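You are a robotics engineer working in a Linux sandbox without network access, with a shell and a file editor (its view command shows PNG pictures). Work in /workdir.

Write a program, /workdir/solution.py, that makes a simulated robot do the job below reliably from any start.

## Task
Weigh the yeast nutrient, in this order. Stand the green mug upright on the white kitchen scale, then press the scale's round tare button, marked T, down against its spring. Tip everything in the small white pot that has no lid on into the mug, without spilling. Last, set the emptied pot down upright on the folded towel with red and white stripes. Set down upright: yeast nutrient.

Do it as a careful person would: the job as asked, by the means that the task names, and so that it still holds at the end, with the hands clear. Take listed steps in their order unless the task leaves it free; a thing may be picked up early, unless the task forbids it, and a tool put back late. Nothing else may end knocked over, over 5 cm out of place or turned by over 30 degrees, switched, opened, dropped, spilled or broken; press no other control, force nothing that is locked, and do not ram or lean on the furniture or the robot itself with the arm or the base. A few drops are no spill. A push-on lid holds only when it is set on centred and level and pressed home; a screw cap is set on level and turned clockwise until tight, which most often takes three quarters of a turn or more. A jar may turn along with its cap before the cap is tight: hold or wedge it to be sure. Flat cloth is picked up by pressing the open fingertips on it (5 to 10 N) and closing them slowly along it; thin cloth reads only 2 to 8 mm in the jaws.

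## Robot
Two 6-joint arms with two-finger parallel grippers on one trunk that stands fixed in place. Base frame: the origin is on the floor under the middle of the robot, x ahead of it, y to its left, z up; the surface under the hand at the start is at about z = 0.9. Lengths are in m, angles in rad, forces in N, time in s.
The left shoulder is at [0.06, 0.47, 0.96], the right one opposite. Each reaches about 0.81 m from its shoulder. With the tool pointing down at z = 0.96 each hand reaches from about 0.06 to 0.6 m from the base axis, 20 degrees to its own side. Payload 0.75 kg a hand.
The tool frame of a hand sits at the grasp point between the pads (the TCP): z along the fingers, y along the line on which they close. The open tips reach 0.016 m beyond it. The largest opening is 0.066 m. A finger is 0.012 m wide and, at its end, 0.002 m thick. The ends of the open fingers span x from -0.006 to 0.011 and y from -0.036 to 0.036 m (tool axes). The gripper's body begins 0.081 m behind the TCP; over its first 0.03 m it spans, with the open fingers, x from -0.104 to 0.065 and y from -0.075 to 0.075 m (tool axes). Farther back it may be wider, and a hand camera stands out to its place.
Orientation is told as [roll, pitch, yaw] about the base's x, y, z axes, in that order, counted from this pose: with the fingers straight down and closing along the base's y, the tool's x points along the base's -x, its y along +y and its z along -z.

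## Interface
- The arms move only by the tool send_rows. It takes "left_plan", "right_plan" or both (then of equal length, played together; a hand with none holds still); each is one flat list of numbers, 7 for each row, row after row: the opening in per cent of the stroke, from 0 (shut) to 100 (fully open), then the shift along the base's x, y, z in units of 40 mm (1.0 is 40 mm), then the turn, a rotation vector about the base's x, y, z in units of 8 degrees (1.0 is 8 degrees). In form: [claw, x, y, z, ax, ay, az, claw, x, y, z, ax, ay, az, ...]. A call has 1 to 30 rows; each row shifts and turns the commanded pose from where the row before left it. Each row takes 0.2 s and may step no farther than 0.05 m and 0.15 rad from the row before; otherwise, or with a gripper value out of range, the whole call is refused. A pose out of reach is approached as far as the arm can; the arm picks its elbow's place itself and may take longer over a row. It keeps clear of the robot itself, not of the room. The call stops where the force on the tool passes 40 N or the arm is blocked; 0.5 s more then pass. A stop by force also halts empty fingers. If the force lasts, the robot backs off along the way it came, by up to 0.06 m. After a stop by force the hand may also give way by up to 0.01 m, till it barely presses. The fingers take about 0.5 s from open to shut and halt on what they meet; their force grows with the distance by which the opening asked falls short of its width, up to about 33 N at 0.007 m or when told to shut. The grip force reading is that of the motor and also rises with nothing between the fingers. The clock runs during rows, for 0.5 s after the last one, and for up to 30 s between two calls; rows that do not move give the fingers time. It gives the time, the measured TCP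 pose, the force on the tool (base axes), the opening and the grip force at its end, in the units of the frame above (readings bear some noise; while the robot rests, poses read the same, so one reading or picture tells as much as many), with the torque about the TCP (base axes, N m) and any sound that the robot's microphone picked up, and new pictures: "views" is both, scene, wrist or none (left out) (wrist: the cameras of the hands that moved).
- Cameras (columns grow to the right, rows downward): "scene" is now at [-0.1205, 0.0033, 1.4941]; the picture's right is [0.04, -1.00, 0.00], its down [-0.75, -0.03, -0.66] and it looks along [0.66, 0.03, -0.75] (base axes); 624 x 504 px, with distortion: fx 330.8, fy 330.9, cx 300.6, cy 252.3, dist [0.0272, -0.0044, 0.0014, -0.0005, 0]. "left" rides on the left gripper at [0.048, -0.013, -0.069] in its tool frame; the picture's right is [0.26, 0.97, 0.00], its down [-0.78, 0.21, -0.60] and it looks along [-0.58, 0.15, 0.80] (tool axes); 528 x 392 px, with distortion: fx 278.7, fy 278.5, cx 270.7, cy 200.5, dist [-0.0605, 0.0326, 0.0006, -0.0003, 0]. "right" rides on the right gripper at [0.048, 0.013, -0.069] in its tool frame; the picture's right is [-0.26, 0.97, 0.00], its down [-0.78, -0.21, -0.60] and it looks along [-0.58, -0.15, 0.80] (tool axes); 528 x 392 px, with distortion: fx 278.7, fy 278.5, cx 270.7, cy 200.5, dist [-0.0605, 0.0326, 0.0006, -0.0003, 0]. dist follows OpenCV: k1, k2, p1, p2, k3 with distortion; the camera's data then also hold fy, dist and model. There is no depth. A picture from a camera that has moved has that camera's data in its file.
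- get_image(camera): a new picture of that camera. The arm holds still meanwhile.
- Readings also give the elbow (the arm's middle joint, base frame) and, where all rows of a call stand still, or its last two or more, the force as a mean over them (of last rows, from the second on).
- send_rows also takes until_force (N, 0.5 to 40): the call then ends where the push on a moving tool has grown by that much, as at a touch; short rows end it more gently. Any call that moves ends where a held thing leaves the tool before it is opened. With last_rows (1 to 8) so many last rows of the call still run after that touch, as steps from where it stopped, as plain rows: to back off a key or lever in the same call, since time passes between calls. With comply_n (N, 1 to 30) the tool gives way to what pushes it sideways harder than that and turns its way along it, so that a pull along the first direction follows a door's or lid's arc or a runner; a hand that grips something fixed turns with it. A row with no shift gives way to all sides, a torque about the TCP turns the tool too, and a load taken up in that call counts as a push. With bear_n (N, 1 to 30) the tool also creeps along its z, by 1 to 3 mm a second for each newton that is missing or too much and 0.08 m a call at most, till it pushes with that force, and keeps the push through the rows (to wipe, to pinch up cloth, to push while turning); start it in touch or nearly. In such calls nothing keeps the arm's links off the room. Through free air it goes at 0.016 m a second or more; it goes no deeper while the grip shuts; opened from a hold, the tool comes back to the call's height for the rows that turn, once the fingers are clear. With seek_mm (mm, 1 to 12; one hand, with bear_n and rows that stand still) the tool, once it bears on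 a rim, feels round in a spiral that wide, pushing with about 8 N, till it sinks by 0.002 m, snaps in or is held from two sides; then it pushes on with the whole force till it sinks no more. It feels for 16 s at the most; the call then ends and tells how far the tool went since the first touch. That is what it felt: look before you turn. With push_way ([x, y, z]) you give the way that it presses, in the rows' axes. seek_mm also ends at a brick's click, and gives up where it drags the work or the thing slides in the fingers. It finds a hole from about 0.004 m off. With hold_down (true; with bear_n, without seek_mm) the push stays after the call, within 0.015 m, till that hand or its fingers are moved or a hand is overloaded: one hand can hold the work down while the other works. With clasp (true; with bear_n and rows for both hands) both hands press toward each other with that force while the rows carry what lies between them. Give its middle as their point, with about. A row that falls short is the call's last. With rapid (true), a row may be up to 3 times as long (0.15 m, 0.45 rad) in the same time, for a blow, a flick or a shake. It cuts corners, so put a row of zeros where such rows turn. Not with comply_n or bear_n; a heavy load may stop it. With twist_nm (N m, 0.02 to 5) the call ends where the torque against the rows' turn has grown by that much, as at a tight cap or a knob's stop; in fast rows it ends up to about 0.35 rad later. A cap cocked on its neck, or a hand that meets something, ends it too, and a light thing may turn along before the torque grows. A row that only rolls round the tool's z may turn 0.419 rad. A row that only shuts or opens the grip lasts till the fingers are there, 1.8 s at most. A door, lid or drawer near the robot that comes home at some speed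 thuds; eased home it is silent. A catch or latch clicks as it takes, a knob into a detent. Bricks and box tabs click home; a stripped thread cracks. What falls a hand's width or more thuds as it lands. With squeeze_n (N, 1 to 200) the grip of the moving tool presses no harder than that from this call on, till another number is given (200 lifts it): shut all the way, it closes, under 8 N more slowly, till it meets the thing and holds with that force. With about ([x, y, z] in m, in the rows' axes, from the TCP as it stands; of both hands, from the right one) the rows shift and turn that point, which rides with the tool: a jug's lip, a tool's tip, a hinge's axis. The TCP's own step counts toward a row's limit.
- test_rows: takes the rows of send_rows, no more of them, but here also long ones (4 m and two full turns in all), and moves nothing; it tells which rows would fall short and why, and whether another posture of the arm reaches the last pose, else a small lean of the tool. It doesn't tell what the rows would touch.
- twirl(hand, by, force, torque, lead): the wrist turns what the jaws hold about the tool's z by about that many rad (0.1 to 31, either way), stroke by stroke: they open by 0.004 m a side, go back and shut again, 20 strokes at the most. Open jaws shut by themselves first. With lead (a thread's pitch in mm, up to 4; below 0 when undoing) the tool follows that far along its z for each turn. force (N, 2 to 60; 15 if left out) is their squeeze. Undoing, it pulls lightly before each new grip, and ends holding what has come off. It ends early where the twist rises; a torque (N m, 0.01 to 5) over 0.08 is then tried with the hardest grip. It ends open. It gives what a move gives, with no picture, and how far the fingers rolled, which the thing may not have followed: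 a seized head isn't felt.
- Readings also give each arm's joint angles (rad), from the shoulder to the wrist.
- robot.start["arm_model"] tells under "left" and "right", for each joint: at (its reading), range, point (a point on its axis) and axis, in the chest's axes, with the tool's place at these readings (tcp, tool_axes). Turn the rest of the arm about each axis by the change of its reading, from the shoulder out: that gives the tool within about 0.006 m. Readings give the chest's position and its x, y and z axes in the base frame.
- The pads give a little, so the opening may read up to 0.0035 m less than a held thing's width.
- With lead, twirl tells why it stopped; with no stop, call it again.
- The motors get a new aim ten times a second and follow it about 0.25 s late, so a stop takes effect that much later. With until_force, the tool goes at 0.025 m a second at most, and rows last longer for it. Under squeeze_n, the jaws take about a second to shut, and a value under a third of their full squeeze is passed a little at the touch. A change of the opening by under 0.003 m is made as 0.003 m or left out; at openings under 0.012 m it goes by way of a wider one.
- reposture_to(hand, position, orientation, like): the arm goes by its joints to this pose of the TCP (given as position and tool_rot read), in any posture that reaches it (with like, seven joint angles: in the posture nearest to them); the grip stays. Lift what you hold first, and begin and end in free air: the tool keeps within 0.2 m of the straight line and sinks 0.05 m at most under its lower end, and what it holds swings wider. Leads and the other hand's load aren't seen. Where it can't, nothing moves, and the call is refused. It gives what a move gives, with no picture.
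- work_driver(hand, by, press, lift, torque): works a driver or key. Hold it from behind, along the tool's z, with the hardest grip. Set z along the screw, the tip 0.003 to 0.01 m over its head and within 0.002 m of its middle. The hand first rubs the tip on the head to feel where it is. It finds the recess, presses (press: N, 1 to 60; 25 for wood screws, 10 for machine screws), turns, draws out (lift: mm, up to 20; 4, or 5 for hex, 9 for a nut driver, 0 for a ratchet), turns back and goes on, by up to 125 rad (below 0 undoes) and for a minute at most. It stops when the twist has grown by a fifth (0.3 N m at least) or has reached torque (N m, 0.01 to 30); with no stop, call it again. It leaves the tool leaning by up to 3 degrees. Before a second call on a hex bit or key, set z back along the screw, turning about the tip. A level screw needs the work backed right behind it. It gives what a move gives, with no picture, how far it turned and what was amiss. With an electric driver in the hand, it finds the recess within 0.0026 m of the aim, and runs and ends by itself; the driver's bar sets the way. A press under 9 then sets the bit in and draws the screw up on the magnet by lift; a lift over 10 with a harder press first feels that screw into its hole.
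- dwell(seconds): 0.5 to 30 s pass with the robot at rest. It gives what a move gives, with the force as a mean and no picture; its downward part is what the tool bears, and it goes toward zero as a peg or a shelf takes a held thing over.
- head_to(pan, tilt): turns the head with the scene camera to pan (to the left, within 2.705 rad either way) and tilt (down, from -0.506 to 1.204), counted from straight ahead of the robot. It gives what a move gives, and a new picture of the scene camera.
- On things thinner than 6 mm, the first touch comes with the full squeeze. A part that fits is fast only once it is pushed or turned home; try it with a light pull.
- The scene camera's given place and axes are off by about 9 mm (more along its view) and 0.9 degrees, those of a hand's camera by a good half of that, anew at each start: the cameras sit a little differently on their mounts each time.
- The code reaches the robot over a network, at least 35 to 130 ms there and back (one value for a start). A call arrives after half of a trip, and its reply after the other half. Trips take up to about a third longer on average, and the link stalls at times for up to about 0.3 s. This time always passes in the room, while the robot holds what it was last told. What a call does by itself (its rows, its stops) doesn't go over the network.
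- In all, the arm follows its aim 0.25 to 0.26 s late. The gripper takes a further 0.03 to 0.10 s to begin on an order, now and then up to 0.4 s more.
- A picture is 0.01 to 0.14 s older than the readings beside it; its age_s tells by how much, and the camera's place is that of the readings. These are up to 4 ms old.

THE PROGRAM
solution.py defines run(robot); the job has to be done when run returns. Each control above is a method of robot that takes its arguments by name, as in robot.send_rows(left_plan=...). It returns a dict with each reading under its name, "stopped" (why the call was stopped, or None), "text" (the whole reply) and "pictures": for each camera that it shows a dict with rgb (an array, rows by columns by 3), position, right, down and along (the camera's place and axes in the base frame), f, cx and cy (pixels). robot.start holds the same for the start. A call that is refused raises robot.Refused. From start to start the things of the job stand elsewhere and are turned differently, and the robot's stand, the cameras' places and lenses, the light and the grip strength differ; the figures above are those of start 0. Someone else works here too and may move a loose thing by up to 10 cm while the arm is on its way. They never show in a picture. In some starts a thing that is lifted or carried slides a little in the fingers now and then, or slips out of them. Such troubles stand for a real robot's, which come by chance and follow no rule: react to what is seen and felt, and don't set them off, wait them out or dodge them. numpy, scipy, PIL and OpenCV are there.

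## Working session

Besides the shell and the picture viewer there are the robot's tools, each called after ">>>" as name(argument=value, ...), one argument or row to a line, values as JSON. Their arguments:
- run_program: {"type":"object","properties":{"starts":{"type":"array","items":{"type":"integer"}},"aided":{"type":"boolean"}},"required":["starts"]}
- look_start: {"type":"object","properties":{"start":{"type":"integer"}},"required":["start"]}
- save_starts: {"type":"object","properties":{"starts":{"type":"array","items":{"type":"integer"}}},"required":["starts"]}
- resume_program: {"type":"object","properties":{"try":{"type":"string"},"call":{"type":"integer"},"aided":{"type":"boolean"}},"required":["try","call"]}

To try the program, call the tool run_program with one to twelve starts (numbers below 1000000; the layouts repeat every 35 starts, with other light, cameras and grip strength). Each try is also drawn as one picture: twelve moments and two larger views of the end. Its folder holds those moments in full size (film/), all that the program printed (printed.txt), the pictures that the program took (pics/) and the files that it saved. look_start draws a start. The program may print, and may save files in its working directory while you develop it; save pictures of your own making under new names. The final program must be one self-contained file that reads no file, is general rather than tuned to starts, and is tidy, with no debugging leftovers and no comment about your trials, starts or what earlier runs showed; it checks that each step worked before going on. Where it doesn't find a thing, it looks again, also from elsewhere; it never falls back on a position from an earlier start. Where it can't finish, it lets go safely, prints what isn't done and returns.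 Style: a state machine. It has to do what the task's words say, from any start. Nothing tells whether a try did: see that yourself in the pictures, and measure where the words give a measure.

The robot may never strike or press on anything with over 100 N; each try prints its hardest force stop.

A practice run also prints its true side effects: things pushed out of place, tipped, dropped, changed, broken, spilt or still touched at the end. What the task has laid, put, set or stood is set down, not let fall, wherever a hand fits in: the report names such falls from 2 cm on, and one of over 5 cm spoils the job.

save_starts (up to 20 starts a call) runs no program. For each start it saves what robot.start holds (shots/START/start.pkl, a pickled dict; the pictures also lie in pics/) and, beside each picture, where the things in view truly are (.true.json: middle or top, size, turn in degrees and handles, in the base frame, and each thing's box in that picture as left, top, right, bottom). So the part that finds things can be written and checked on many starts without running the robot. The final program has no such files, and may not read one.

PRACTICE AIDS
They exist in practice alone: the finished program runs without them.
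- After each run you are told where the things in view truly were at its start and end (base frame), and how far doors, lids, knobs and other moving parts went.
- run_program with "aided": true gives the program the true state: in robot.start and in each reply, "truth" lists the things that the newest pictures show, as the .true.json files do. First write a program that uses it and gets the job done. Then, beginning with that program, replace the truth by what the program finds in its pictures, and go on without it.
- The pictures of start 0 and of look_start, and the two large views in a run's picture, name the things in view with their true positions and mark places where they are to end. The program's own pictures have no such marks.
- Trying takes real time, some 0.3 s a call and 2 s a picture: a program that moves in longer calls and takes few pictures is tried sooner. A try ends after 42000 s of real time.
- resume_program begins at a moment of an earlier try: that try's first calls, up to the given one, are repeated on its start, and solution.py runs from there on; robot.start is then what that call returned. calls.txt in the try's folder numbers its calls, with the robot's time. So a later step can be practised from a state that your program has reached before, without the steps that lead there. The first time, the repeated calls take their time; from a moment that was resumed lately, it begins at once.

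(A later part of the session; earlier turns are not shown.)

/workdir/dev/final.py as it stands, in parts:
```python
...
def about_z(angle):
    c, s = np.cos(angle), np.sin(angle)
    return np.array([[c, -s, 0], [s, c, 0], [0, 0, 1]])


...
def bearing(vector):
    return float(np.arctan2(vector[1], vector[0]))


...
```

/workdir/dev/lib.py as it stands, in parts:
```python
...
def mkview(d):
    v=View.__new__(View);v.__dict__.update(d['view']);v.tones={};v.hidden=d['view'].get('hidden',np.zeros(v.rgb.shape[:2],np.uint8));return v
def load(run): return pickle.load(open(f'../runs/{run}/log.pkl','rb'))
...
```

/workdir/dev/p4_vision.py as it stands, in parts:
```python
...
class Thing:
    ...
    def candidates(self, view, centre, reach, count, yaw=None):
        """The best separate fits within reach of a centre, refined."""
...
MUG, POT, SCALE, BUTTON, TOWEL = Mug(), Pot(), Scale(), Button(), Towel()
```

```bash
cd /workdir/dev; cat brief.sh show.py multi.py inhand.py lay.py ed.py lib.py; ls ../runs; grep -n "review" -A25 ../runs/014_start22/trace.txt | head -90
```

```text
#!/bin/sh
# one line per run: lowest scores and events
for r in "$@"; do python3 - "$r" <<'P'
import sys,re,collections
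r=sys.argv[1];T=open(f'/workdir/runs/{r}/trace.txt').read().split('\n');st='';S=collections.defaultdict(list);ev=[]
for l in T:
    if l.startswith('=='): st=l.split()[1]
    m=re.match(r'\s+find (.*) v\d+(\w) .* score (\S+)/\S+( NONE)?',l)
    if m: S[m[1].split()[-1]+m[2]].append(m[3][1:]+('!' if m[4] else ''))
    m=re.match(r'\s+shown (.*) v\d+ (\S+)',l)
    if m: S['sh'+m[1].split()[-1]].append(m[2].lstrip('0'))
    m=re.match(r'\s+(change|figures|calib) (.*)',l)
    if m: S[m[1][:3]].append(m[2])
    m=re.match(r'\s+hold (\w) #\d+ w (\S+)',l)
    if m and (not S['w'+m[1]] or abs(float(S['w'+m[1]][-1])-1000*float(m[2]))>0.6): S['w'+m[1]].append(f'{1000*float(m[2]):.1f}')
    if 'FAIL' in l or ('STOP' in l and 'click' not in l) or 'Error' in l: ev.append(st+':'+l.strip()[:150])
print(r,' | '.join(k+' '+' '.join(v) for k,v in S.items()));[print('   ',e) for e in ev]
P
done
import sys,pickle,cv2,numpy as np
from util import tile
run=sys.argv[1];D=pickle.load(open(f'../runs/{run}/log.pkl','rb'))['views']
if len(sys.argv)==2: print(' '.join(f"{i}:{d['side'][0]}#{d['n']}{'/'+d['state'] if d['state'] and (i==0 or D[i-1]['state']!=d['state']) else ''}" for i,d in enumerate(D)));sys.exit()
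ims=[]
for i in sys.argv[2].split(','):
    d=D[int(i)];im=d['view']['rgb'].copy()
    if d['side']=='scene': im=cv2.resize(im[100:346,140:470],None,fx=1.6,fy=1.6,interpolation=cv2.INTER_CUBIC)
    cv2.putText(im,f"{i} #{d['n']} {d['state']}",(4,16),0,0.5,(255,255,0),1);ims.append(im)
tile(ims,int(sys.argv[3]) if len(sys.argv)>3 else 3,'z.png')
import sys,pickle,cv2,numpy as np
from util import tile
ims=[]
for a in sys.argv[2:]:
    run,idx=a.split(':');D=pickle.load(open(f'../runs/{run}/log.pkl','rb'))['views']
    for i in idx.split(','):
        d=D[int(i)];im=d['view']['rgb'].copy();h=d['view']['hidden']>0
        e=cv2.morphologyEx(h.astype(np.uint8),cv2.MORPH_GRADIENT,np.ones((2,2)))>0;im[e]=(0,120,255)
        if d['side']=='scene': im=cv2.resize(im[100:346,140:470],None,fx=1.6,fy=1.6,interpolation=cv2.INTER_CUBIC)
        cv2.putText(im,f"{run[4:]} {i} #{d['n']} {d['state']}",(4,16),0,0.5,(255,255,0),1);ims.append(im)
tile(ims,int(sys.argv[1]),'z.png')
from lib import *
for run in sys.argv[1:]:
    D=load(run);S=D['start'];print(run)
    err={d['side']:d['errors'] for d in D['views'] if 'errors' in d}
    ch={s:Chain(s,S) for s in('left','right')};last={}
    for r in D['log']:
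        for side,name in(('left','mug'),('right','yeast nutrient pot')):
            if side+'_joint angles' not in r: continue
            last[side]=r
        tr=r.get('truth')
        if not tr: continue
        for side,name in(('left','mug'),('right','yeast nutrient pot')):
            q=last[side];w=q[side+'_grip_width']
            if q[side+'_grip_force']<8 or w<0.002: continue
            tcp,tool=ch[side].forward(np.array(q[side+'_joint angles'])[Chain.USED]+err[side][:6])
            for t in tr:
                if t.get('name')==name and (r['call']=='get_image' or r['args'].get('views')): print('  ',r['n'],side,w,((np.array(t['centre'])-tcp)@tool*1000).round(1),'tilt',t['tilt'],'z',t['foot_top_z'])
import json,glob,numpy as np
def layout(s):
    T={}
    for f in glob.glob(f'../shots/{s}/pics/*.true.json'):
        x=json.load(open(f));x=x if isinstance(x,list) else x.get('things',x)
        T.update({t['name']:t for t in x})
    m=T['mug'];h=np.array(m['handles'][0])-m['centre'];hy=np.arctan2(h[1],h[0])
    return dict(pan=np.array(T['kitchen scale pan']['top']),mug=np.array([*(np.array(m['centre'][:2])-0.019*np.array([np.cos(hy),np.sin(hy)])),0.9]),hy=hy,
      pot=np.array([*T['yeast nutrient pot']['centre'][:2],0.9]),towel=np.array([*T['folded tea towel']['centre'][:2],0.9]),ty=np.radians(T['folded tea towel']['yaw']))
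if __name__=='__main__':
    for s in range(35):
        l=layout(s);r=np.array([0.06,-0.47]);L=np.array([0.06,0.47]);d=lambda p,q:np.linalg.norm(p[:2]-q)
        print(s,l['pan'][:2],f"R{d(l['pan'],r):.3f} L{d(l['pan'],L):.3f} | mug",l['mug'][:2].round(2),f"L{d(l['mug'],L):.2f} h{np.degrees(l['hy']):.0f} | pot",l['pot'][:2].round(2),f"R{d(l['pot'],r):.2f} | towel",l['towel'][:2].round(2),f"R{d(l['towel'],r):.2f}")
def sub(f,a,b):
    s=open(f).read();assert s.count(a)==1,(f,a,s.count(a));open(f,'w').write(s.replace(a,b))
import pickle,sys,cv2,numpy as np
from util import tile,circ,draw
np.set_printoptions(precision=4,suppress=True,linewidth=180)
import os
G={}
for f in ('p1_geom.py','p2_calib.py','p3_arm.py','p4_vision.py','p5_plan.py'):
    if os.path.exists(f): exec(compile(open(f).read(),f,'exec'),G)
globals().update({k:v for k,v in G.items() if not k.startswith('__')})
def mkview(d):
    v=View.__new__(View);v.__dict__.update(d['view']);v.tones={};v.hidden=d['view'].get('hidden',np.zeros(v.rgb.shape[:2],np.uint8));return v
def load(run): return pickle.load(open(f'../runs/{run}/log.pkl','rb'))
def over(im,v,P,col=(255,255,0),s=1):
    uv,ok=v.project(P);draw(im,uv[ok],col,s)
003_start0
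004_start0
004_start35
004_start70
005_start12
006_start0
006_start12
007_start12
008_start2
008_start7
009_start12
010_start0
010_start12
011_start0
011_start12
012_start1
012_start2
012_start3
012_start4
012_start5
012_start6
012_start7
012_start8
013_start13
013_start19
013_start4
013_start6
013_start7
013_start9
014_start10
014_start11
014_start14
014_start15
014_start16
014_start17
014_start18
014_start20
014_start22
014_start7
94:== review #124 t=279.3
95-  #125 t=282.3 r line [ 0.5965 -0.1939  1.1   ] err [-0.8  0.3 -0.7] rot 0.0 F [0.4, -1.5, -9.0] w 0.0661 q [ 0.63  0.32  1.35 -0.8   0.62  0.94]
96-    find striped towel v47s [ 0.65 -0.19  0.9 ] yaw 81 d [ 170. -190.] score 0.55/0.27
97-    find open white pot v49r [ 0.6045 -0.058   0.9   ] yaw 0 d [10.  6.] score 0.38/0.21 NONE
98-    find open white pot v49r [ 0.5575 -0.0645  0.918 ] yaw 0 d [-37.   -0.5] score 0.34/0.19 NONE
99-    find open white pot v49r [ 0.5585 -0.064   0.917 ] yaw 0 d [-36.   0.] score 0.35/0.17 NONE
100-  #131 t=294.9 r line [ 0.5153 -0.1149  1.1   ] err [-0.5 -0.1 -1.5] rot 0.0 F [-19.8, -17.2, -13.3] w 0.0661 q [ 0.68  0.47  0.87 -0.05  1.26  0.02]
101-    find open white pot v51r [ 0.603  -0.0585  0.9   ] yaw 0 d [9.  5.5] score 0.35/0.21 NONE
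102-    find open white pot v51r [ 0.584 -0.061  0.918] yaw 0 d [-10.   3.] score 0.30/0.26 NONE
103-    find open white pot v51r [ 0.5575 -0.0635  0.917 ] yaw 0 d [-36.5   0.5] score 0.31/0.21 NONE
104-    find open white pot v54r [0.4445 0.068  0.9   ] yaw 0 d [ 7.5 12. ] score 0.29/0.26 NONE
105-    find open white pot v54r [0.4065 0.0555 0.918 ] yaw 0 d [-30.5  -0.5] score 0.31/0.31 NONE
106-    find open white pot v55r [0.445 0.069 0.9  ] yaw 0 d [ 8.5 16.5] score 0.32/0.27 NONE
107-    find open white pot v55r [0.433  0.0555 0.918 ] yaw 0 d [-3.5  3. ] score 0.32/0.30 NONE
108-    find open white pot v57r [ 0.5465 -0.105   0.9   ] yaw 0 d [ 19.5 -39.5] score 0.23/0.19 NONE
109-    find open white pot v57r [ 0.556  -0.0615  0.918 ] yaw 0 d [29.  4.] score 0.27/0.22 NONE
110-    find open white pot v58r [ 0.546 -0.105  0.9  ] yaw 0 d [ 19.5 -40.5] score 0.26/0.20 NONE
111-    find open white pot v58r [ 0.5565 -0.0615  0.918 ] yaw 0 d [30.  3.] score 0.26/0.21 NONE
112-    find open white pot v60r [ 0.501 -0.036  0.9  ] yaw 0 d [16. 37.] score 0.20/0.16 NONE
113-    find open white pot v60r [ 0.486  -0.0455  0.918 ] yaw 0 d [ 1.  27.5] score 0.26/0.23 NONE
114-    find open white pot v61r [ 0.622  -0.3255  0.9   ] yaw 0 d [12.5 32. ] score 0.35/0.24 NONE
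115-    find open white pot v63r [ 0.4865 -0.029   0.9   ] yaw 0 d [47. 20.] score 0.25/0.25 NONE
116-    find open white pot v63r [ 0.476  -0.0405  0.918 ] yaw 0 d [36.5  8.5] score 0.27/0.21 NONE
117-    find open white pot v64r [ 0.6245 -0.3105  0.9   ] yaw 0 d [ 0. 33.] score 0.30/0.29 NONE
118-    find open white pot v66r [ 0.621  -0.3005  0.9   ] yaw 0 d [ 37. -21.] score 0.39/0.29 NONE
119-    find open white pot v66r [ 0.5565 -0.2995  0.917 ] yaw 0 d [-27.5 -20. ] score 0.31/0.26 NONE
```

```bash
cd /workdir/dev; ls ../runs/014_start22 ../runs/014_start22/film | head -40; python3 lay.py; python3 show.py 014_start16; python3 inhand.py 014_start16 014_start7 014_start11 014_start14 014_start17
```

```text
../runs/014_start22:
calls.txt
film
film.png
log.pkl
pics
printed.txt
solution.py
trace.txt

../runs/014_start22/film:
00_0s.png
01_69s.png
02_106s.png
03_178s.png
04_316s.png
05_439s.png
06_500s.png
07_611s.png
08_700s.png
09_828s.png
10_857s.png
11_938s.png
0 [0.448 0.   ] R0.609 L0.609 | mug [0.51 0.18] L0.54 h-171 | pot [ 0.29 -0.18] R0.37 | towel [ 0.53 -0.2 ] R0.54
1 [0.448 0.   ] R0.609 L0.609 | mug [0.37 0.19] L0.42 h-53 | pot [ 0.27 -0.1 ] R0.43 | towel [ 0.47 -0.22] R0.48
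2 [0.498 0.05 ] R0.680 L0.607 | mug [0.54 0.24] L0.53 h-43 | pot [ 0.32 -0.02] R0.52 | towel [ 0.52 -0.2 ] R0.53
3 [0.448 0.   ] R0.609 L0.609 | mug [0.53 0.18] L0.55 h-145 | pot [ 0.32 -0.21] R0.37 | towel [ 0.54 -0.21] R0.55
4 [0.448 0.05 ] R0.649 L0.572 | mug [0.46 0.22] L0.47 h-157 | pot [ 0.28 -0.11] R0.42 | towel [ 0.47 -0.29] R0.45
5 [0.448 0.   ] R0.609 L0.609 | mug [0.38 0.14] L0.46 h88 | pot [ 0.28 -0.1 ] R0.43 | towel [ 0.5  -0.31] R0.47
6 [0.448 0.05 ] R0.649 L0.572 | mug [0.49 0.23] L0.49 h-166 | pot [ 0.26 -0.08] R0.44 | towel [ 0.54 -0.16] R0.57
7 [0.448 0.1  ] R0.690 L0.536 | mug [0.41 0.26] L0.41 h86 | pot [ 0.31 -0.17] R0.39 | towel [ 0.48 -0.22] R0.49
8 [0.448 0.   ] R0.609 L0.609 | mug [0.38 0.18] L0.43 h144 | pot [ 0.25 -0.12] R0.39 | towel [ 0.51 -0.24] R0.51
9 [0.448 0.   ] R0.609 L0.609 | mug [0.39 0.23] L0.41 h-35 | pot [ 0.31 -0.14] R0.41 | towel [ 0.54 -0.21] R0.55
10 [0.448 0.1  ] R0.690 L0.536 | mug [0.5  0.28] L0.48 h80 | pot [ 0.33 -0.18] R0.40 | towel [ 0.5  -0.15] R0.55
11 [0.448 0.   ] R0.609 L0.609 | mug [0.53 0.18] L0.55 h-99 | pot [ 0.37 -0.26] R0.38 | towel [ 0.54 -0.21] R0.55
12 [0.548 0.   ] R0.678 L0.678 | mug [0.57 0.18] L0.59 h-79 | pot [ 0.36 -0.19] R0.41 | towel [ 0.58 -0.27] R0.55
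13 [0.548 0.   ] R0.678 L0.678 | mug [0.59 0.2 ] L0.59 h-41 | pot [ 0.4  -0.25] R0.41 | towel [ 0.59 -0.25] R0.58
14 [0.448 0.   ] R0.609 L0.609 | mug [0.4  0.21] L0.43 h-75 | pot [ 0.36 -0.18] R0.42 | towel [ 0.54 -0.21] R0.55
15 [0.448 0.05 ] R0.649 L0.572 | mug [0.49 0.29] L0.47 h-145 | pot [ 0.29 -0.18] R0.37 | towel [ 0.54 -0.16] R0.57
16 [0.448 0.1  ] R0.690 L0.536 | mug [0.39 0.25] L0.40 h179 | pot [ 0.33 -0.2 ] R0.38 | towel [ 0.49 -0.17] R0.52
17 [0.498 0.   ] R0.642 L0.642 | mug [0.5  0.18] L0.53 h-150 | pot [ 0.4 -0.2] R0.43 | towel [ 0.61 -0.21] R0.61
18 [0.498 0.05 ] R0.680 L0.607 | mug [0.54 0.25] L0.53 h118 | pot [ 0.31 -0.02] R0.51 | towel [ 0.48 -0.18] R0.51
19 [0.448 0.   ] R0.609 L0.609 | mug [0.38 0.21] L0.42 h32 | pot [ 0.38 -0.29] R0.37 | towel [ 0.54 -0.21] R0.55
20 [0.548 0.   ] R0.678 L0.678 | mug [0.46 0.19] L0.48 h28 | pot [ 0.47 -0.19] R0.50 | towel [ 0.66 -0.21] R0.65
21 [0.548 0.   ] R0.678 L0.678 | mug [0.54 0.22] L0.54 h-120 | pot [ 0.36 -0.19] R0.41 | towel [ 0.57 -0.24] R0.56
22 [0.548 0.   ] R0.678 L0.678 | mug [0.51 0.21] L0.52 h-6 | pot [ 0.46 -0.3 ] R0.43 | towel [ 0.65 -0.2 ] R0.65
23 [0.498 0.05 ] R0.680 L0.607 | mug [0.58 0.26] L0.56 h-106 | pot [ 0.39 -0.13] R0.48 | towel [ 0.6  -0.16] R0.62
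24 [0.448 0.   ] R0.609 L0.609 | mug [0.52 0.2 ] L0.53 h74 | pot [ 0.28 -0.11] R0.42 | towel [ 0.54 -0.21] R0.55
25 [0.448 0.   ] R0.609 L0.609 | mug [0.37 0.16] L0.44 h107 | pot [ 0.32 -0.24] R0.34 | towel [ 0.51 -0.24] R0.50
26 [0.498 0.05 ] R0.680 L0.607 | mug [0.51 0.27] L0.49 h3 | pot [ 0.42 -0.24] R0.42 | towel [ 0.6  -0.16] R0.63
27 [0.498 0.05 ] R0.680 L0.607 | mug [0.56 0.24] L0.55 h-131 | pot [ 0.4  -0.22] R0.43 | towel [ 0.55 -0.22] R0.55
28 [0.448 0.   ] R0.609 L0.609 | mug [0.45 0.23] L0.46 h-60 | pot [ 0.35 -0.13] R0.44 | towel [ 0.51 -0.3 ] R0.48
29 [0.448 0.1  ] R0.690 L0.536 | mug [0.42 0.33] L0.39 h178 | pot [ 0.32 -0.17] R0.40 | towel [ 0.5  -0.13] R0.55
30 [0.498 0.   ] R0.642 L0.642 | mug [0.52 0.23] L0.52 h-58 | pot [ 0.35 -0.26] R0.36 | towel [ 0.54 -0.29] R0.51
31 [0.548 0.   ] R0.678 L0.678 | mug [0.53 0.23] L0.53 h-169 | pot [ 0.44 -0.31] R0.41 | towel [ 0.6  -0.24] R0.59
32 [0.448 0.   ] R0.609 L0.609 | mug [0.48 0.16] L0.53 h-5 | pot [ 0.33 -0.2 ] R0.38 | towel [ 0.51 -0.2 ] R0.53
33 [0.448 0.1  ] R0.690 L0.536 | mug [0.41 0.33] L0.38 h-156 | pot [ 0.36 -0.14] R0.45 | towel [ 0.53 -0.11] R0.59
34 [0.498 0.05 ] R0.680 L0.607 | mug [0.52 0.29] L0.50 h-144 | pot [ 0.31 -0.19] R0.37 | towel [ 0.59 -0.16] R0.61
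0:l#3/calibrate 1:l#5 2:l#8 3:l#10 4:l#12 5:r#15 6:r#17 7:r#20 8:r#22 9:r#24 10:s#26/survey 11:l#28 12:s#30 13:s#31/take_mug 14:l#33 15:l#35 16:l#37 17:l#39 18:l#41 19:l#43 20:l#45/stand_mug 21:s#46 22:l#57 23:s#58/tare 24:r#60 25:l#61 26:r#64 27:r#66 28:l#72 29:s#75/take_pot 30:s#76 31:r#78 32:r#80 33:r#82 34:r#84 35:r#86 36:r#88 37:r#91/pour 38:l#92 39:l#97 40:r#98 41:l#101 42:r#104 43:r#108/stand_pot 44:s#109 45:s#121/review 46:s#122 47:r#124 48:l#128
014_start16
   41 left 0.0051 [ 27.2 -45.4  22.6] tilt 0 z [0.9, 0.995]
   43 left 0.005 [ 27.  -45.3  22.8] tilt 1 z [0.934, 1.032]
   45 left 0.005 [ 27.4 -45.5  22.6] tilt 1 z [0.932, 1.03]
   46 left 0.005 [ 27.4 -45.5  22.6] tilt 1 z [0.932, 1.03]
   86 right 0.0457 [ 3.6  2.6 -1.7] tilt 0 z [0.9, 0.96]
   88 right 0.0457 [ 4.2  2.6 -2.5] tilt 0 z [0.93, 0.99]
   91 right 0.0457 [ 2.8 -0.3 -2.4] tilt 11 z [1.024, 1.095]
   92 right 0.0457 [ 2.8 -0.3 -2.4] tilt 11 z [1.025, 1.095]
   97 right 0.044 [ 7.4  1.  -5.6] tilt 157 z [1.103, 1.183]
   98 right 0.044 [ 7.4  1.  -5.6] tilt 157 z [1.103, 1.183]
   101 right 0.044 [ 7.3  1.7 -5.2] tilt 157 z [1.103, 1.183]
   104 right 0.0426 [ 7.1 -0.3 -9.2] tilt 12 z [1.023, 1.095]
   108 right 0.0418 [  9.3   0.1 -13.3] tilt 11 z [0.937, 1.009]
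   109 right 0.0418 [  9.3   0.1 -13.3] tilt 11 z [0.937, 1.009]
014_start7
   41 left 0.0056 [18.6 47.9 24. ] tilt 0 z [0.9, 0.995]
   43 left 0.0056 [19.3 46.9 27.6] tilt 3 z [0.933, 1.033]
   45 left 0.0052 [21.3 48.8 43. ] tilt 3 z [0.918, 1.016]
   46 left 0.0052 [21.3 48.8 43. ] tilt 3 z [0.918, 1.016]
   85 right 0.0458 [ 6.6 -1.9 -3.1] tilt 0 z [0.9, 0.96]
   87 right 0.0458 [ 6.3 -1.8 -3. ] tilt 0 z [0.93, 0.99]
   90 right 0.0439 [ 9.9 -3.3 -6.5] tilt 11 z [1.021, 1.089]
   91 right 0.0439 [10.4 -3.3 -6.4] tilt 11 z [1.021, 1.09]
   96 right 0.0438 [ 8.5  3.8 -6.4] tilt 163 z [1.109, 1.183]
   97 right 0.0438 [ 9.4  3.7 -6.1] tilt 162 z [1.109, 1.182]
   100 right 0.0437 [ 8.7  3.  -6.6] tilt 166 z [1.109, 1.181]
   103 right 0.0437 [ 9.9 -3.2 -6.5] tilt 11 z [1.019, 1.09]
   107 right 0.0437 [14.4 -3.5 -6.2] tilt 12 z [0.932, 1.001]
   108 right 0.0437 [14.4 -3.5 -6.2] tilt 12 z [0.932, 1.001]
014_start11
   41 left 0.0063 [  8.6 -52.4  31.7] tilt 0 z [0.9, 0.996]
   43 left 0.0063 [  8.4 -50.2  32.9] tilt 2 z [0.93, 1.029]
   45 left 0.0063 [ 10.8 -50.1  31.8] tilt 2 z [0.933, 1.032]
   46 left 0.0063 [ 10.2 -50.8  32.1] tilt 2 z [0.933, 1.032]
   88 right 0.0458 [ 1.8 -0.2  1.4] tilt 0 z [0.9, 0.96]
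   90 right 0.0458 [ 1.5 -1.   2.2] tilt 0 z [0.929, 0.99]
   93 right 0.0458 [ 6.6 -3.2  3.3] tilt 14 z [1.018, 1.092]
   94 right 0.0458 [ 7.1 -2.3  3.9] tilt 14 z [1.018, 1.093]
   99 right 0.0455 [7.9 3.9 5. ] tilt 153 z [1.104, 1.185]
   100 right 0.0455 [6.9 3.9 4.8] tilt 153 z [1.103, 1.185]
   103 right 0.0455 [6.5 2.1 4.4] tilt 153 z [1.105, 1.187]
   106 right 0.0455 [ 6.5 -2.9  4.1] tilt 14 z [1.016, 1.09]
   110 right 0.0455 [ 8.3 -1.6  5.2] tilt 10 z [0.931, 1.001]
   111 right 0.0455 [ 8.3 -1.6  5.2] tilt 10 z [0.931, 1.001]
014_start14
   41 left 0.007 [10.2 26.3 29.6] tilt 1 z [0.9, 0.996]
   43 left 0.007 [12.  26.2 30.2] tilt 2 z [0.936, 1.035]
   45 left 0.007 [11.5 26.9 30.8] tilt 2 z [0.933, 1.031]
   46 left 0.007 [11.5 26.9 30.8] tilt 2 z [0.933, 1.031]
   88 right 0.046 [1.9 4.3 1.6] tilt 0 z [0.9, 0.96]
   90 right 0.046 [2.2 4.5 1.1] tilt 0 z [0.93, 0.991]
   93 right 0.0455 [ 1.9  7.  -1.9] tilt 11 z [1.024, 1.093]
   94 right 0.0455 [ 2.6  6.5 -1. ] tilt 11 z [1.024, 1.094]
   99 right 0.044 [ 6.8 -5.7 -5.5] tilt 158 z [1.104, 1.179]
   100 right 0.044 [ 7.  -5.6 -5.8] tilt 158 z [1.104, 1.179]
   103 right 0.044 [ 6.5 -4.9 -4.6] tilt 158 z [1.105, 1.18]
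   106 right 0.044 [ 5.3  6.4 -4.6] tilt 9 z [1.022, 1.09]
   110 right 0.044 [ 6.7  6.3 -3.1] tilt 2 z [0.941, 1.002]
   111 right 0.044 [ 6.7  6.3 -3.1] tilt 2 z [0.941, 1.002]
014_start17
   49 left 0.0073 [ 39.3 -41.2  17.6] tilt 1 z [0.9, 0.996]
   51 left 0.0063 [ 36.7 -42.   22.5] tilt 4 z [0.931, 1.036]
   53 left 0.0063 [ 36.  -42.4  24.3] tilt 4 z [0.926, 1.029]
   54 left 0.0063 [ 36.  -42.4  24.3] tilt 4 z [0.926, 1.029]
   94 right 0.0457 [-1.   3.8  5.9] tilt 0 z [0.9, 0.96]
   96 right 0.0457 [-0.5  2.5  5.3] tilt 0 z [0.93, 0.99]
   99 right 0.0457 [-0.2  4.9  3.9] tilt 11 z [1.026, 1.095]
   100 right 0.0457 [-1.6  5.4  3.8] tilt 11 z [1.026, 1.095]
   105 right 0.0457 [ 2.2 -6.3  4. ] tilt 158 z [1.102, 1.179]
   106 right 0.0457 [ 1.2 -6.2  3.8] tilt 158 z [1.102, 1.179]
   109 right 0.0457 [ 2.1 -6.   4. ] tilt 158 z [1.103, 1.18]
   112 right 0.0457 [-0.4  3.8  3.8] tilt 11 z [1.025, 1.093]
   116 right 0.0457 [-0.5  8.4  5.4] tilt 0 z [0.942, 1.003]
   117 right 0.0457 [-0.5  8.4  5.4] tilt 0 z [0.942, 1.003]
```

```bash
cd /workdir/dev; python3 show.py 014_start16 34,36,37,40,42,43 3
```

```text
(no output)
```

View /workdir/dev/z.png

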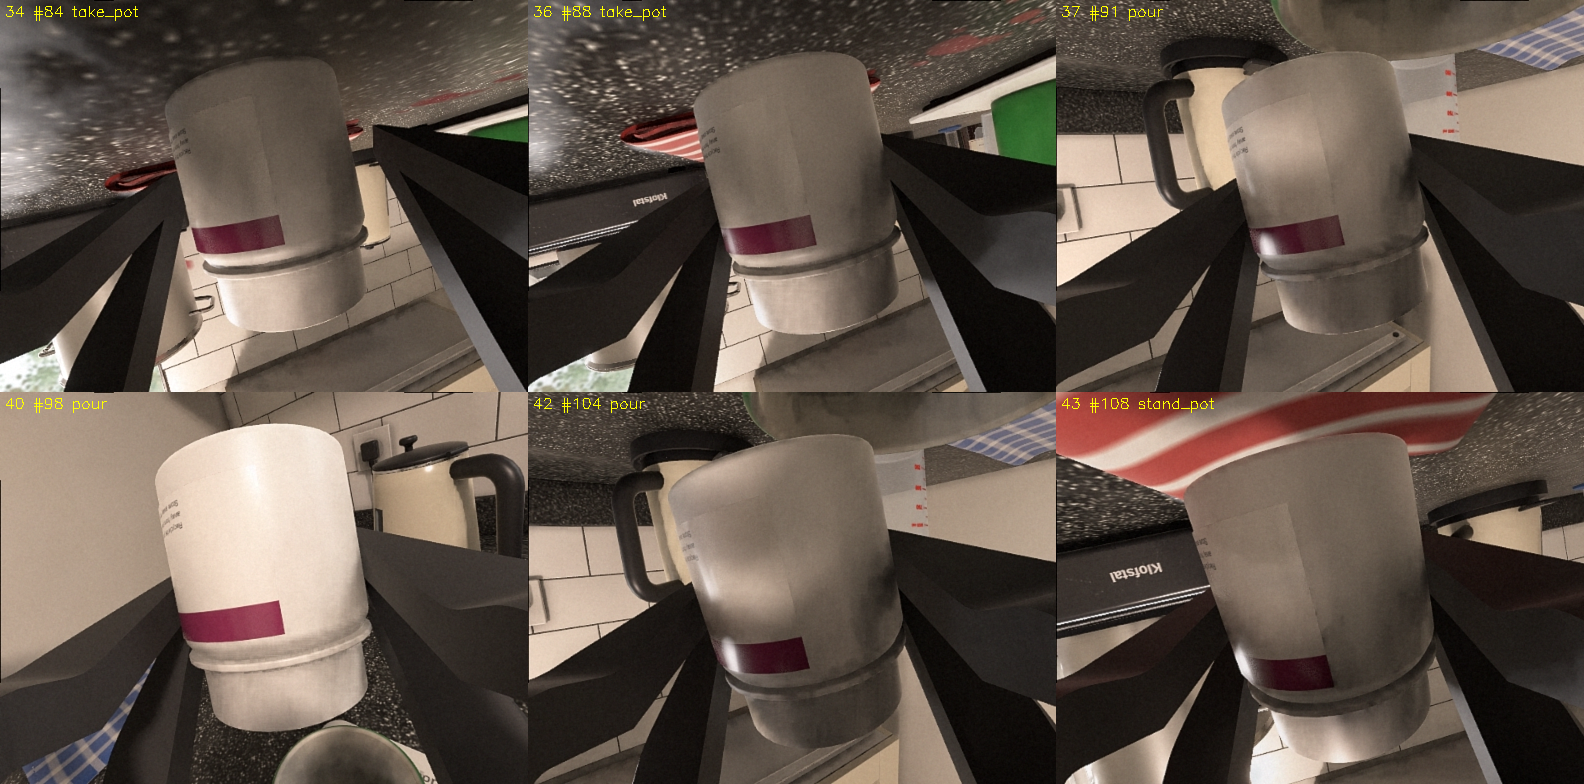

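```bash
cd /workdir/dev; cat > t14.py <<'E'
from lib import *
import glob,re
for f in sorted(glob.glob('../runs/01[2-9]*/log.pkl')):
    run=f.split('/')[2];D=load(run);V=D['views']
    idx=[i for i,d in enumerate(V) if d['state']=='take_pot' and d['side']=='right']
    out=[]
    for i in idx:
        d=V[i];tr=[t for t in (d['truth'] or []) if t.get('name')=='yeast nutrient pot']
        if not tr or d['width']<0.06: continue
        p=np.array([*tr[0]['centre'][:2],0.9]);v=mkview(d)
        c=POT.candidates(v,p,0.03,2)[0]
        az=bearing(V[idx[-1]]['tool'][:,2]);e=(c.place-p)@about_z(az)*1000
        out.append(f"v{i} r{np.linalg.norm(v.place-p)*1000:.0f} {e[0]:+.1f} {e[1]:+.1f} s{c.score:.2f}")
    print(run,' | '.join(out))
E
python3 t14.py
```

```text
012_start1 v26 r237 +1.4 -4.5 s0.94 | v27 r176 -2.2 -4.1 s0.41 | v28 r147 -2.1 -4.8 s0.76
012_start2 v26 r233 -6.0 +4.5 s0.96 | v27 r179 -8.5 +3.9 s0.52 | v28 r150 -6.2 +2.7 s0.63
012_start3 v31 r242 -0.9 +0.3 s0.96 | v32 r182 -2.5 -1.3 s0.63 | v33 r153 +0.8 -2.4 s0.90
012_start4 
012_start5 v26 r248 -3.3 +0.8 s0.93 | v27 r185 -4.7 +1.3 s0.49 | v28 r158 -5.4 +1.3 s0.73
012_start6 
012_start7 v26 r242 +4.1 +1.1 s0.96 | v27 r177 +4.3 +1.6 s0.80 | v28 r146 +5.5 +1.5 s0.67
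012_start8 v26 r233 +0.9 -2.8 s0.92 | v27 r175 +0.3 -3.5 s0.55 | v28 r143 +1.7 -3.4 s0.79
013_start13 v28 r219 -50.4 -32.7 s0.00 | v29 r262 +2.4 -5.6 s0.93 | v30 r170 +35.6 -12.7 s0.54 | v31 r135 +3.3 -3.8 s0.63 | v32 r80 -5.5 -13.7 s0.40
013_start19 v28 r268 -3.0 +0.1 s0.95 | v29 r179 +7.4 -2.3 s0.69 | v30 r142 -5.4 +1.7 s0.57 | v31 r93 -36.6 -11.9 s0.57
013_start4 v28 r255 +4.2 +0.5 s0.95 | v29 r168 +4.9 +0.6 s0.55 | v30 r129 +4.2 +0.5 s0.77 | v31 r75 +4.6 +0.2 s0.55
013_start6 v28 r270 +8.9 -2.3 s0.93 | v29 r178 +6.6 -4.3 s0.60 | v30 r140 +8.4 -5.5 s0.76 | v31 r85 +8.1 -3.9 s0.47 | v61 r261 +16.8 -6.9 s0.61 | v62 r262 +12.7 -18.6 s0.50 | v64 r262 +17.7 -6.4 s0.60 | v65 r259 +13.9 -19.7 s0.51 | v68 r344 -58.2 +15.1 s0.00 | v69 r303 -58.2 +15.1 s0.00 | v71 r241 +17.1 -0.4 s0.66 | v72 r242 +17.7 -0.6 s0.65 | v73 r485 +28.2 -9.5 s0.66 | v74 r249 +16.9 -8.1 s0.58 | v75 r372 +22.7 -4.1 s0.68 | v76 r254 +17.7 -9.3 s0.58 | v77 r398 -38.5 +26.1 s0.34 | v78 r287 +17.2 -9.6 s0.65 | v79 r334 -58.2 +15.1 s0.00 | v82 r265 +17.3 -6.7 s0.61 | v83 r261 +12.1 -19.6 s0.50 | v85 r264 +17.7 -6.4 s0.61 | v86 r260 +12.3 -20.0 s0.50 | v89 r341 -58.2 +15.1 s0.00 | v90 r299 -58.2 +15.1 s0.00 | v92 r207 +30.2 -22.8 s0.17 | v93 r257 -58.2 +15.1 s0.00 | v94 r487 +30.0 -9.6 s0.68 | v95 r250 +17.2 -8.5 s0.58 | v96 r368 +23.4 -4.3 s0.67 | v97 r254 +17.8 -8.7 s0.57 | v98 r348 -4.5 +40.3 s0.28 | v99 r398 -29.3 +12.4 s0.26 | v100 r292 +17.7 -10.5 s0.59 | v101 r331 -58.2 +15.1 s0.00 | v104 r261 +18.0 -3.9 s0.59 | v105 r261 +13.4 -18.8 s0.49 | v107 r262 +17.3 -6.7 s0.60 | v108 r261 +13.0 -20.2 s0.48 | v111 r343 -58.2 +15.1 s0.00 | v112 r299 -58.2 +15.1 s0.00 | v114 r234 +18.7 -1.2 s0.58 | v115 r244 +17.7 -0.6 s0.64 | v116 r487 +31.9 -10.9 s0.64 | v117 r248 +15.1 -7.9 s0.60 | v118 r321 +20.3 -11.9 s0.50 |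 v119 r372 +22.9 -4.5 s0.68 | v120 r254 +17.2 -9.6 s0.57 | v121 r347 -4.5 +40.3 s0.29 | v122 r397 -32.3 +16.4 s0.26 | v123 r293 +18.5 -11.8 s0.56 | v124 r343 -58.2 +15.1 s0.00 | v127 r261 +17.3 -6.7 s0.60 | v128 r257 +12.5 -19.3 s0.49 | v130 r265 +16.6 -6.5 s0.61 | v131 r262 +12.3 -20.0 s0.49 | v134 r339 -58.2 +15.1 s0.00 | v135 r302 -58.2 +15.1 s0.00 | v137 r243 +16.7 -1.8 s0.65 | v138 r235 +18.3 -2.6 s0.66 | v139 r486 +31.5 -11.1 s0.65 | v140 r248 +16.5 -8.3 s0.60 | v141 r327 -17.5 +0.2 s0.26 | v142 r370 +22.2 -3.2 s0.67 | v143 r258 +16.2 -7.9 s0.60 | v144 r349 -4.5 +40.3 s0.29 | v145 r395 -28.7 +10.4 s0.25 | v146 r286 +17.2 -9.6 s0.64 | v147 r294 +17.7 -10.5 s0.60 | v150 r262 +17.4 -6.0 s0.62 | v151 r259 +12.9 -19.1 s0.50 | v153 r263 +17.0 -6.3 s0.61 | v154 r261 +13.0 -20.2 s0.50 | v157 r343 -58.2 +15.1 s0.00 | v158 r303 -58.2 +15.1 s0.00 | v160 r242 +17.0 -2.2 s0.64 | v161 r242 +17.0 -2.2 s0.64 | v162 r486 +28.4 -8.8 s0.66 | v163 r251 +16.6 -7.6 s0.59 | v164 r371 +22.9 -3.4 s0.66 | v165 r257 +16.0 -7.4 s0.61 | v166 r234 +15.3 -7.3 s0.58 | v167 r395 -38.5 +26.1 s0.34 | v168 r293 +18.9 -11.5 s0.54 | v169 r331 -58.2 +15.1 s0.00 | v172 r263 +17.4 -6.0 s0.59 | v173 r260 +12.4 -18.2 s0.50 | v175 r263 +17.4 -6.0 s0.59 | v176 r259 +12.5 -19.3 s0.50 | v179 r343 -58.2 +15.1 s0.00 | v181 r263 +18.5 -1.9 s0.61 | v182 r242 +17.1 -1.5 s0.63 | v183 r487 +29.8 -10.3 s0.64 | v184 r251 +16.7 -8.7 s0.56 | v185 r441 -42.6 +24.2 s0.09 | v186 r369 +21.7 -3.5 s0.68 | v187 r257 +15.5 -7.7 s0.62 | v188 r397 -30.7 +12.7 s0.24 | v189 r289 +17.9 -9.8 s0.64 | v190 r334 -58.2 +15.1 s0.00 | v193 r260 +17.0 -6.3 s0.63 | v194 r262 +12.9 -19.1 s0.50 | v196 r261 +17.4 -6.0 s0.60 | v197 r262 +12.7 -18.6 s0.51 | v199 r439 -58.2 +15.1 s0.00 | v201 r343 -58.2 +15.1 s0.00 | v203 r265 +17.6 -2.4 s0.61 | v204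 r487 +30.3 -11.2 s0.64 | v205 r249 +17.4 -8.9 s0.55 | v206 r436 -58.2 +15.1 s0.00 | v207 r368 +24.8 -5.7 s0.64 | v208 r254 +17.8 -8.7 s0.57 | v209 r347 -4.8 +40.7 s0.29 | v210 r397 -28.2 +9.5 s0.25 | v211 r287 +17.8 -11.6 s0.60 | v212 r334 -58.2 +15.1 s0.00
013_start7 v28 r272 +3.9 +1.8 s0.96 | v29 r176 +4.6 +2.0 s0.75 | v30 r141 +5.5 +1.5 s0.60 | v31 r87 +5.3 -4.8 s0.38
013_start9 v28 r279 +1.0 +0.6 s0.93 | v29 r188 +1.8 +1.8 s0.54 | v30 r154 +0.3 +2.2 s0.78 | v31 r100 +4.6 -1.2 s0.34
014_start10 v31 r272 -0.2 -3.8 s0.94 | v32 r180 +6.7 -3.4 s0.69 | v33 r146 +1.1 -1.1 s0.56 | v34 r90 +2.9 +1.3 s0.43
014_start11 v31 r277 -2.0 -0.3 s0.91 | v32 r187 +4.8 -2.1 s0.69 | v33 r152 -1.5 +0.2 s0.59 | v34 r98 -1.6 -0.8 s0.33
014_start14 v31 r271 -1.1 -3.9 s0.94 | v32 r183 -1.3 -4.3 s0.63 | v33 r148 -2.2 -3.9 s0.63 | v34 r94 -8.0 -13.4 s0.38
014_start15 v31 r274 +11.1 -4.5 s0.96 | v32 r172 +17.4 -5.0 s0.61 | v33 r137 +8.5 -2.9 s0.60 | v36 r274 +11.3 -4.1 s0.94 | v37 r174 +11.3 -4.1 s0.68 | v38 r138 +10.1 -3.0 s0.62 | v39 r82 +7.9 -3.2 s0.47
014_start16 v31 r264 +1.8 +0.3 s0.95 | v32 r172 +2.3 -1.1 s0.68 | v33 r137 +2.7 -1.3 s0.73 | v34 r82 -9.9 -9.1 s0.43
014_start17 v34 r281 -5.0 -2.6 s0.94 | v35 r191 -6.3 -3.2 s0.74 | v36 r157 -5.8 -3.4 s0.65 | v37 r104 -4.2 -3.4 s0.36
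014_start18 v31 r276 -2.2 +0.6 s0.95 | v32 r188 +0.6 +1.5 s0.60 | v33 r151 -1.3 +3.1 s0.64 | v34 r98 -29.0 -11.1 s0.43
014_start20 v31 r272 +0.3 +4.6 s0.94 | v32 r178 -2.4 +4.3 s0.61 | v33 r143 -1.9 +4.2 s0.79 | v34 r92 -1.5 -1.6 s0.37
014_start22 v32 r246 -54.2 -26.0 s0.00 | v33 r274 -5.5 +4.0 s0.95 | v34 r186 -4.9 +2.8 s0.68 | v35 r152 -6.3 +3.3 s0.65 | v36 r99 -43.7 +3.7 s0.55 | v70 r291 +16.1 -11.5 s0.53 | v72 r291 +16.1 -11.5 s0.52 | v76 r335 +15.3 -10.7 s0.69 | v77 r569 +29.5 +2.4 s0.71 | v78 r345 +11.8 +15.5 s0.35 | v79 r370 +11.6 -7.8 s0.57 | v80 r436 +18.4 +2.6 s0.62 | v81 r399 +12.4 -8.6 s0.62 | v82 r334 -9.1 +5.8 s0.56 | v83 r491 -35.4 -16.2 s0.07 | v86 r290 +16.7 -12.8 s0.51 | v88 r290 +15.5 -11.8 s0.53 | v90 r438 -54.2 -26.0 s0.00 | v92 r408 -54.2 -26.0 s0.00 | v94 r341 +18.9 -12.5 s0.69 | v95 r565 +33.2 +2.6 s0.69 | v96 r365 +10.5 -7.9 s0.58 | v97 r344 +10.2 +15.5 s0.29 | v98 r435 +18.9 +2.4 s0.63 | v99 r327 +10.2 +13.9 s0.34 | v100 r401 +12.5 -9.7 s0.63 | v101 r492 -23.9 -24.4 s0.08 | v102 r310 +17.7 +6.5 s0.66 | v103 r297 +17.7 -13.1 s0.52 | v106 r289 +16.4 -12.1 s0.52 | v108 r287 +15.0 -11.6 s0.53 | v110 r447 -54.2 -26.0 s0.00 | v112 r410 -54.2 -26.0 s0.00 | v114 r338 +17.8 -12.6 s0.71 | v115 r566 +30.3 +3.2 s0.72 | v116 r342 +9.3 +15.8 s0.31 | v117 r368 +11.9 -8.4 s0.57 | v118 r435 +16.5 +3.2 s0.64 | v119 r403 +12.2 -10.6 s0.59 | v120 r330 -12.5 +8.1 s0.55 | v121 r492 -33.5 -18.4 s0.08 | v122 r310 +18.2 +7.9 s0.78 | v123 r349 +14.5 +6.6 s0.52 | v126 r290 +16.2 -12.6 s0.53 | v128 r291 +17.2 -12.9 s0.52 | v130 r445 -54.2 -26.0 s0.00 | v133 r343 +18.0 -12.1 s0.72 | v134 r570 +26.6 +3.4 s0.74 | v135 r369 +11.4 -8.2 s0.57 | v136 r345 +12.1 +16.4 s0.36 | v137 r435 +17.3 +2.4 s0.66 | v138 r263 +17.0 -16.6 s0.45 | v139 r400 +12.5 -9.7 s0.61 | v140 r492 -34.7 -15.9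 s0.07 | v143 r290 +15.5 -11.8 s0.52 | v145 r291 +16.6 -11.6 s0.52 | v147 r446 -54.2 -26.0 s0.00 | v149 r411 -54.2 -26.0 s0.00 | v151 r344 +16.3 -11.0 s0.71 | v152 r344 +15.2 -11.2 s0.71 | v153 r564 +33.2 +2.6 s0.73 | v154 r364 +10.5 -7.9 s0.57 | v155 r434 +17.9 +2.7 s0.63 | v156 r262 +15.3 -13.8 s0.41 | v157 r401 +12.1 -7.9 s0.59 | v158 r493 -46.7 -10.6 s0.08 | v159 r312 +19.2 +6.5 s0.78 | v160 r291 +22.4 -16.3 s0.60 | v163 r291 +15.6 -11.3 s0.51 | v165 r291 +14.5 -11.5 s0.52 | v168 r411 -54.2 -26.0 s0.00 | v170 r340 +16.9 -12.3 s0.72 | v171 r340 +15.9 -12.0 s0.70 | v172 r567 +29.6 +2.9 s0.72 | v173 r343 +11.8 +15.5 s0.28 | v174 r366 +10.3 -6.8 s0.57 | v175 r436 +16.3 +2.7 s0.64 | v176 r401 +12.8 -10.3 s0.59 | v177 r267 +18.1 -16.4 s0.46 | v178 r492 -33.0 -18.6 s0.07 | v179 r326 +14.8 +5.9 s0.66 | v180 r313 +12.4 +6.8 s0.63 | v183 r290 +15.3 -12.3 s0.52 | v185 r290 +15.8 -10.8 s0.52 | v187 r400 -54.2 -26.0 s0.00 | v189 r410 -54.2 -26.0 s0.00 | v191 r343 +18.5 -12.3 s0.71 | v192 r565 +33.9 +2.9 s0.71 | v193 r341 +9.4 +14.7 s0.29 | v194 r367 +10.2 -7.3 s0.58 | v195 r434 +17.3 +2.4 s0.64 | v196 r263 +15.4 -14.9 s0.45 | v197 r401 +12.6 -10.8 s0.62 | v198 r491 -47.0 -10.0 s0.07 | v199 r311 +19.7 +7.9 s0.70
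014_start7 v31 r273 +4.3 +1.6 s0.95 | v32 r178 +4.1 +1.1 s0.64 | v33 r142 +4.1 +1.1 s0.63 | v34 r88 +5.9 +2.4 s0.44
```

```bash
cd /workdir/dev; grep -n "== take_pot" -A14 ../runs/014_start15/trace.txt | cut -c1-170; python3 multi.py 3 014_start15:31,32,33,36,37,38
```

```text
51:== take_pot #73 t=157.2
52-  #74 t=159.4 r line [ 0.3303 -0.0419  1.1   ] err [-0.7 -1.2  2.2] rot 0.0 F [-12.6, -18.9, -13.1] w 0.0 q [ 1.    0.28  1.08  0.01  1.48 -0.06]
53-    find striped towel v29s [ 0.555 -0.16   0.9  ] yaw 3 d [  75. -160.] score 0.58/0.27
54-    find open white pot v31r [ 0.306 -0.183  0.9  ] yaw 0 d [ 2.  15.5] score 0.96/0.38
55-    shown open white pot v32 0.46
56-  #82 t=176.8 r line [ 0.2627 -0.2004  0.9611] err [-0.1  1.2 -1.5] rot 0.4 F [-1.8, 1.7, 8.2] w 0.0655 q [ 1.35 -0.24  2.54 -1.44  0.83  2.01]
57-    find open white pot v33r [ 0.3195 -0.182   0.9   ] yaw 0 d [13.5  1. ] score 0.46/0.42
58-  FAIL the open white pot has gone from its place
59-== clear_hands #83 t=177.6
60-  #85 t=184.4 r line [ 0.2625 -0.1998  1.1   ] err [ 1.4 -1.1 -3. ] rot 0.0 F [3.1, 2.3, -9.9] w 0.0655 q [ 1.34 -0.48  2.21 -0.98  1.03  1.31]
61:== take_pot #86 t=188.6
62-    find striped towel v34s [ 0.555 -0.16   0.9  ] yaw 3 d [  75. -160.] score 0.58/0.27
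63-    find open white pot v36r [ 0.306  -0.1825  0.9   ] yaw 0 d [ 2. 16.] score 0.94/0.38
64-    shown open white pot v37 0.42
65-  #93 t=201.3 r line [ 0.2627 -0.1999  0.9611] err [-0.5  0.3  0.6] rot 0.4 F [-2.3, 1.2, 8.5] w 0.0655 q [ 1.35 -0.25  2.54 -1.44  0.83  2.  ]
66-    find open white pot v38r [ 0.3075 -0.1825  0.9   ] yaw 0 d [1.5 0. ] score 0.62/0.54
67-  #95 t=205.2 r line [ 0.3075 -0.1825  0.932 ] err [-0.6  0.  -1. ] rot 0.2 F [-6.7, -10.3, 3.0] w 0.0655 q [ 1.18 -0.06  2.48 -1.7   0.72  2.2 ]
68-    shown open white pot v39 0.40
69-    hold r #98 w 0.0457 gf 12.3
70-  #99 t=212.2 r line [ 0.3069 -0.1825  0.961 ] err [-2.3  2.5 -0.9] rot 0.0 F [2.3, 1.1, -10.8] w 0.0457 q [ 1.2  -0.14  2.44 -1.55  0.72  2.01]
71-    hold r #100 w 0.0457 gf 13.0
72-== pour #100 t=213.2
73-  #101 t=216.0 r line [ 0.3047 -0.1796  1.061 ] err [ 2.3 -1.3  1. ] rot 0.0 F [1.9, 0.8, -10.5] w 0.0457 q [ 1.19 -0.34  2.23 -1.1   0.82  1.41]
74-  #102 t=221.4 r line [0.4749 0.0299 1.061 ] err [ 1.1 -0.2  1.6] rot 0.4 F [-10.6, -16.0, -4.4] w 0.0457 q [ 0.98  0.46  1.26 -0.81  0.57  0.68]
75-    hold r #103 w 0.0457 gf 13.4
```

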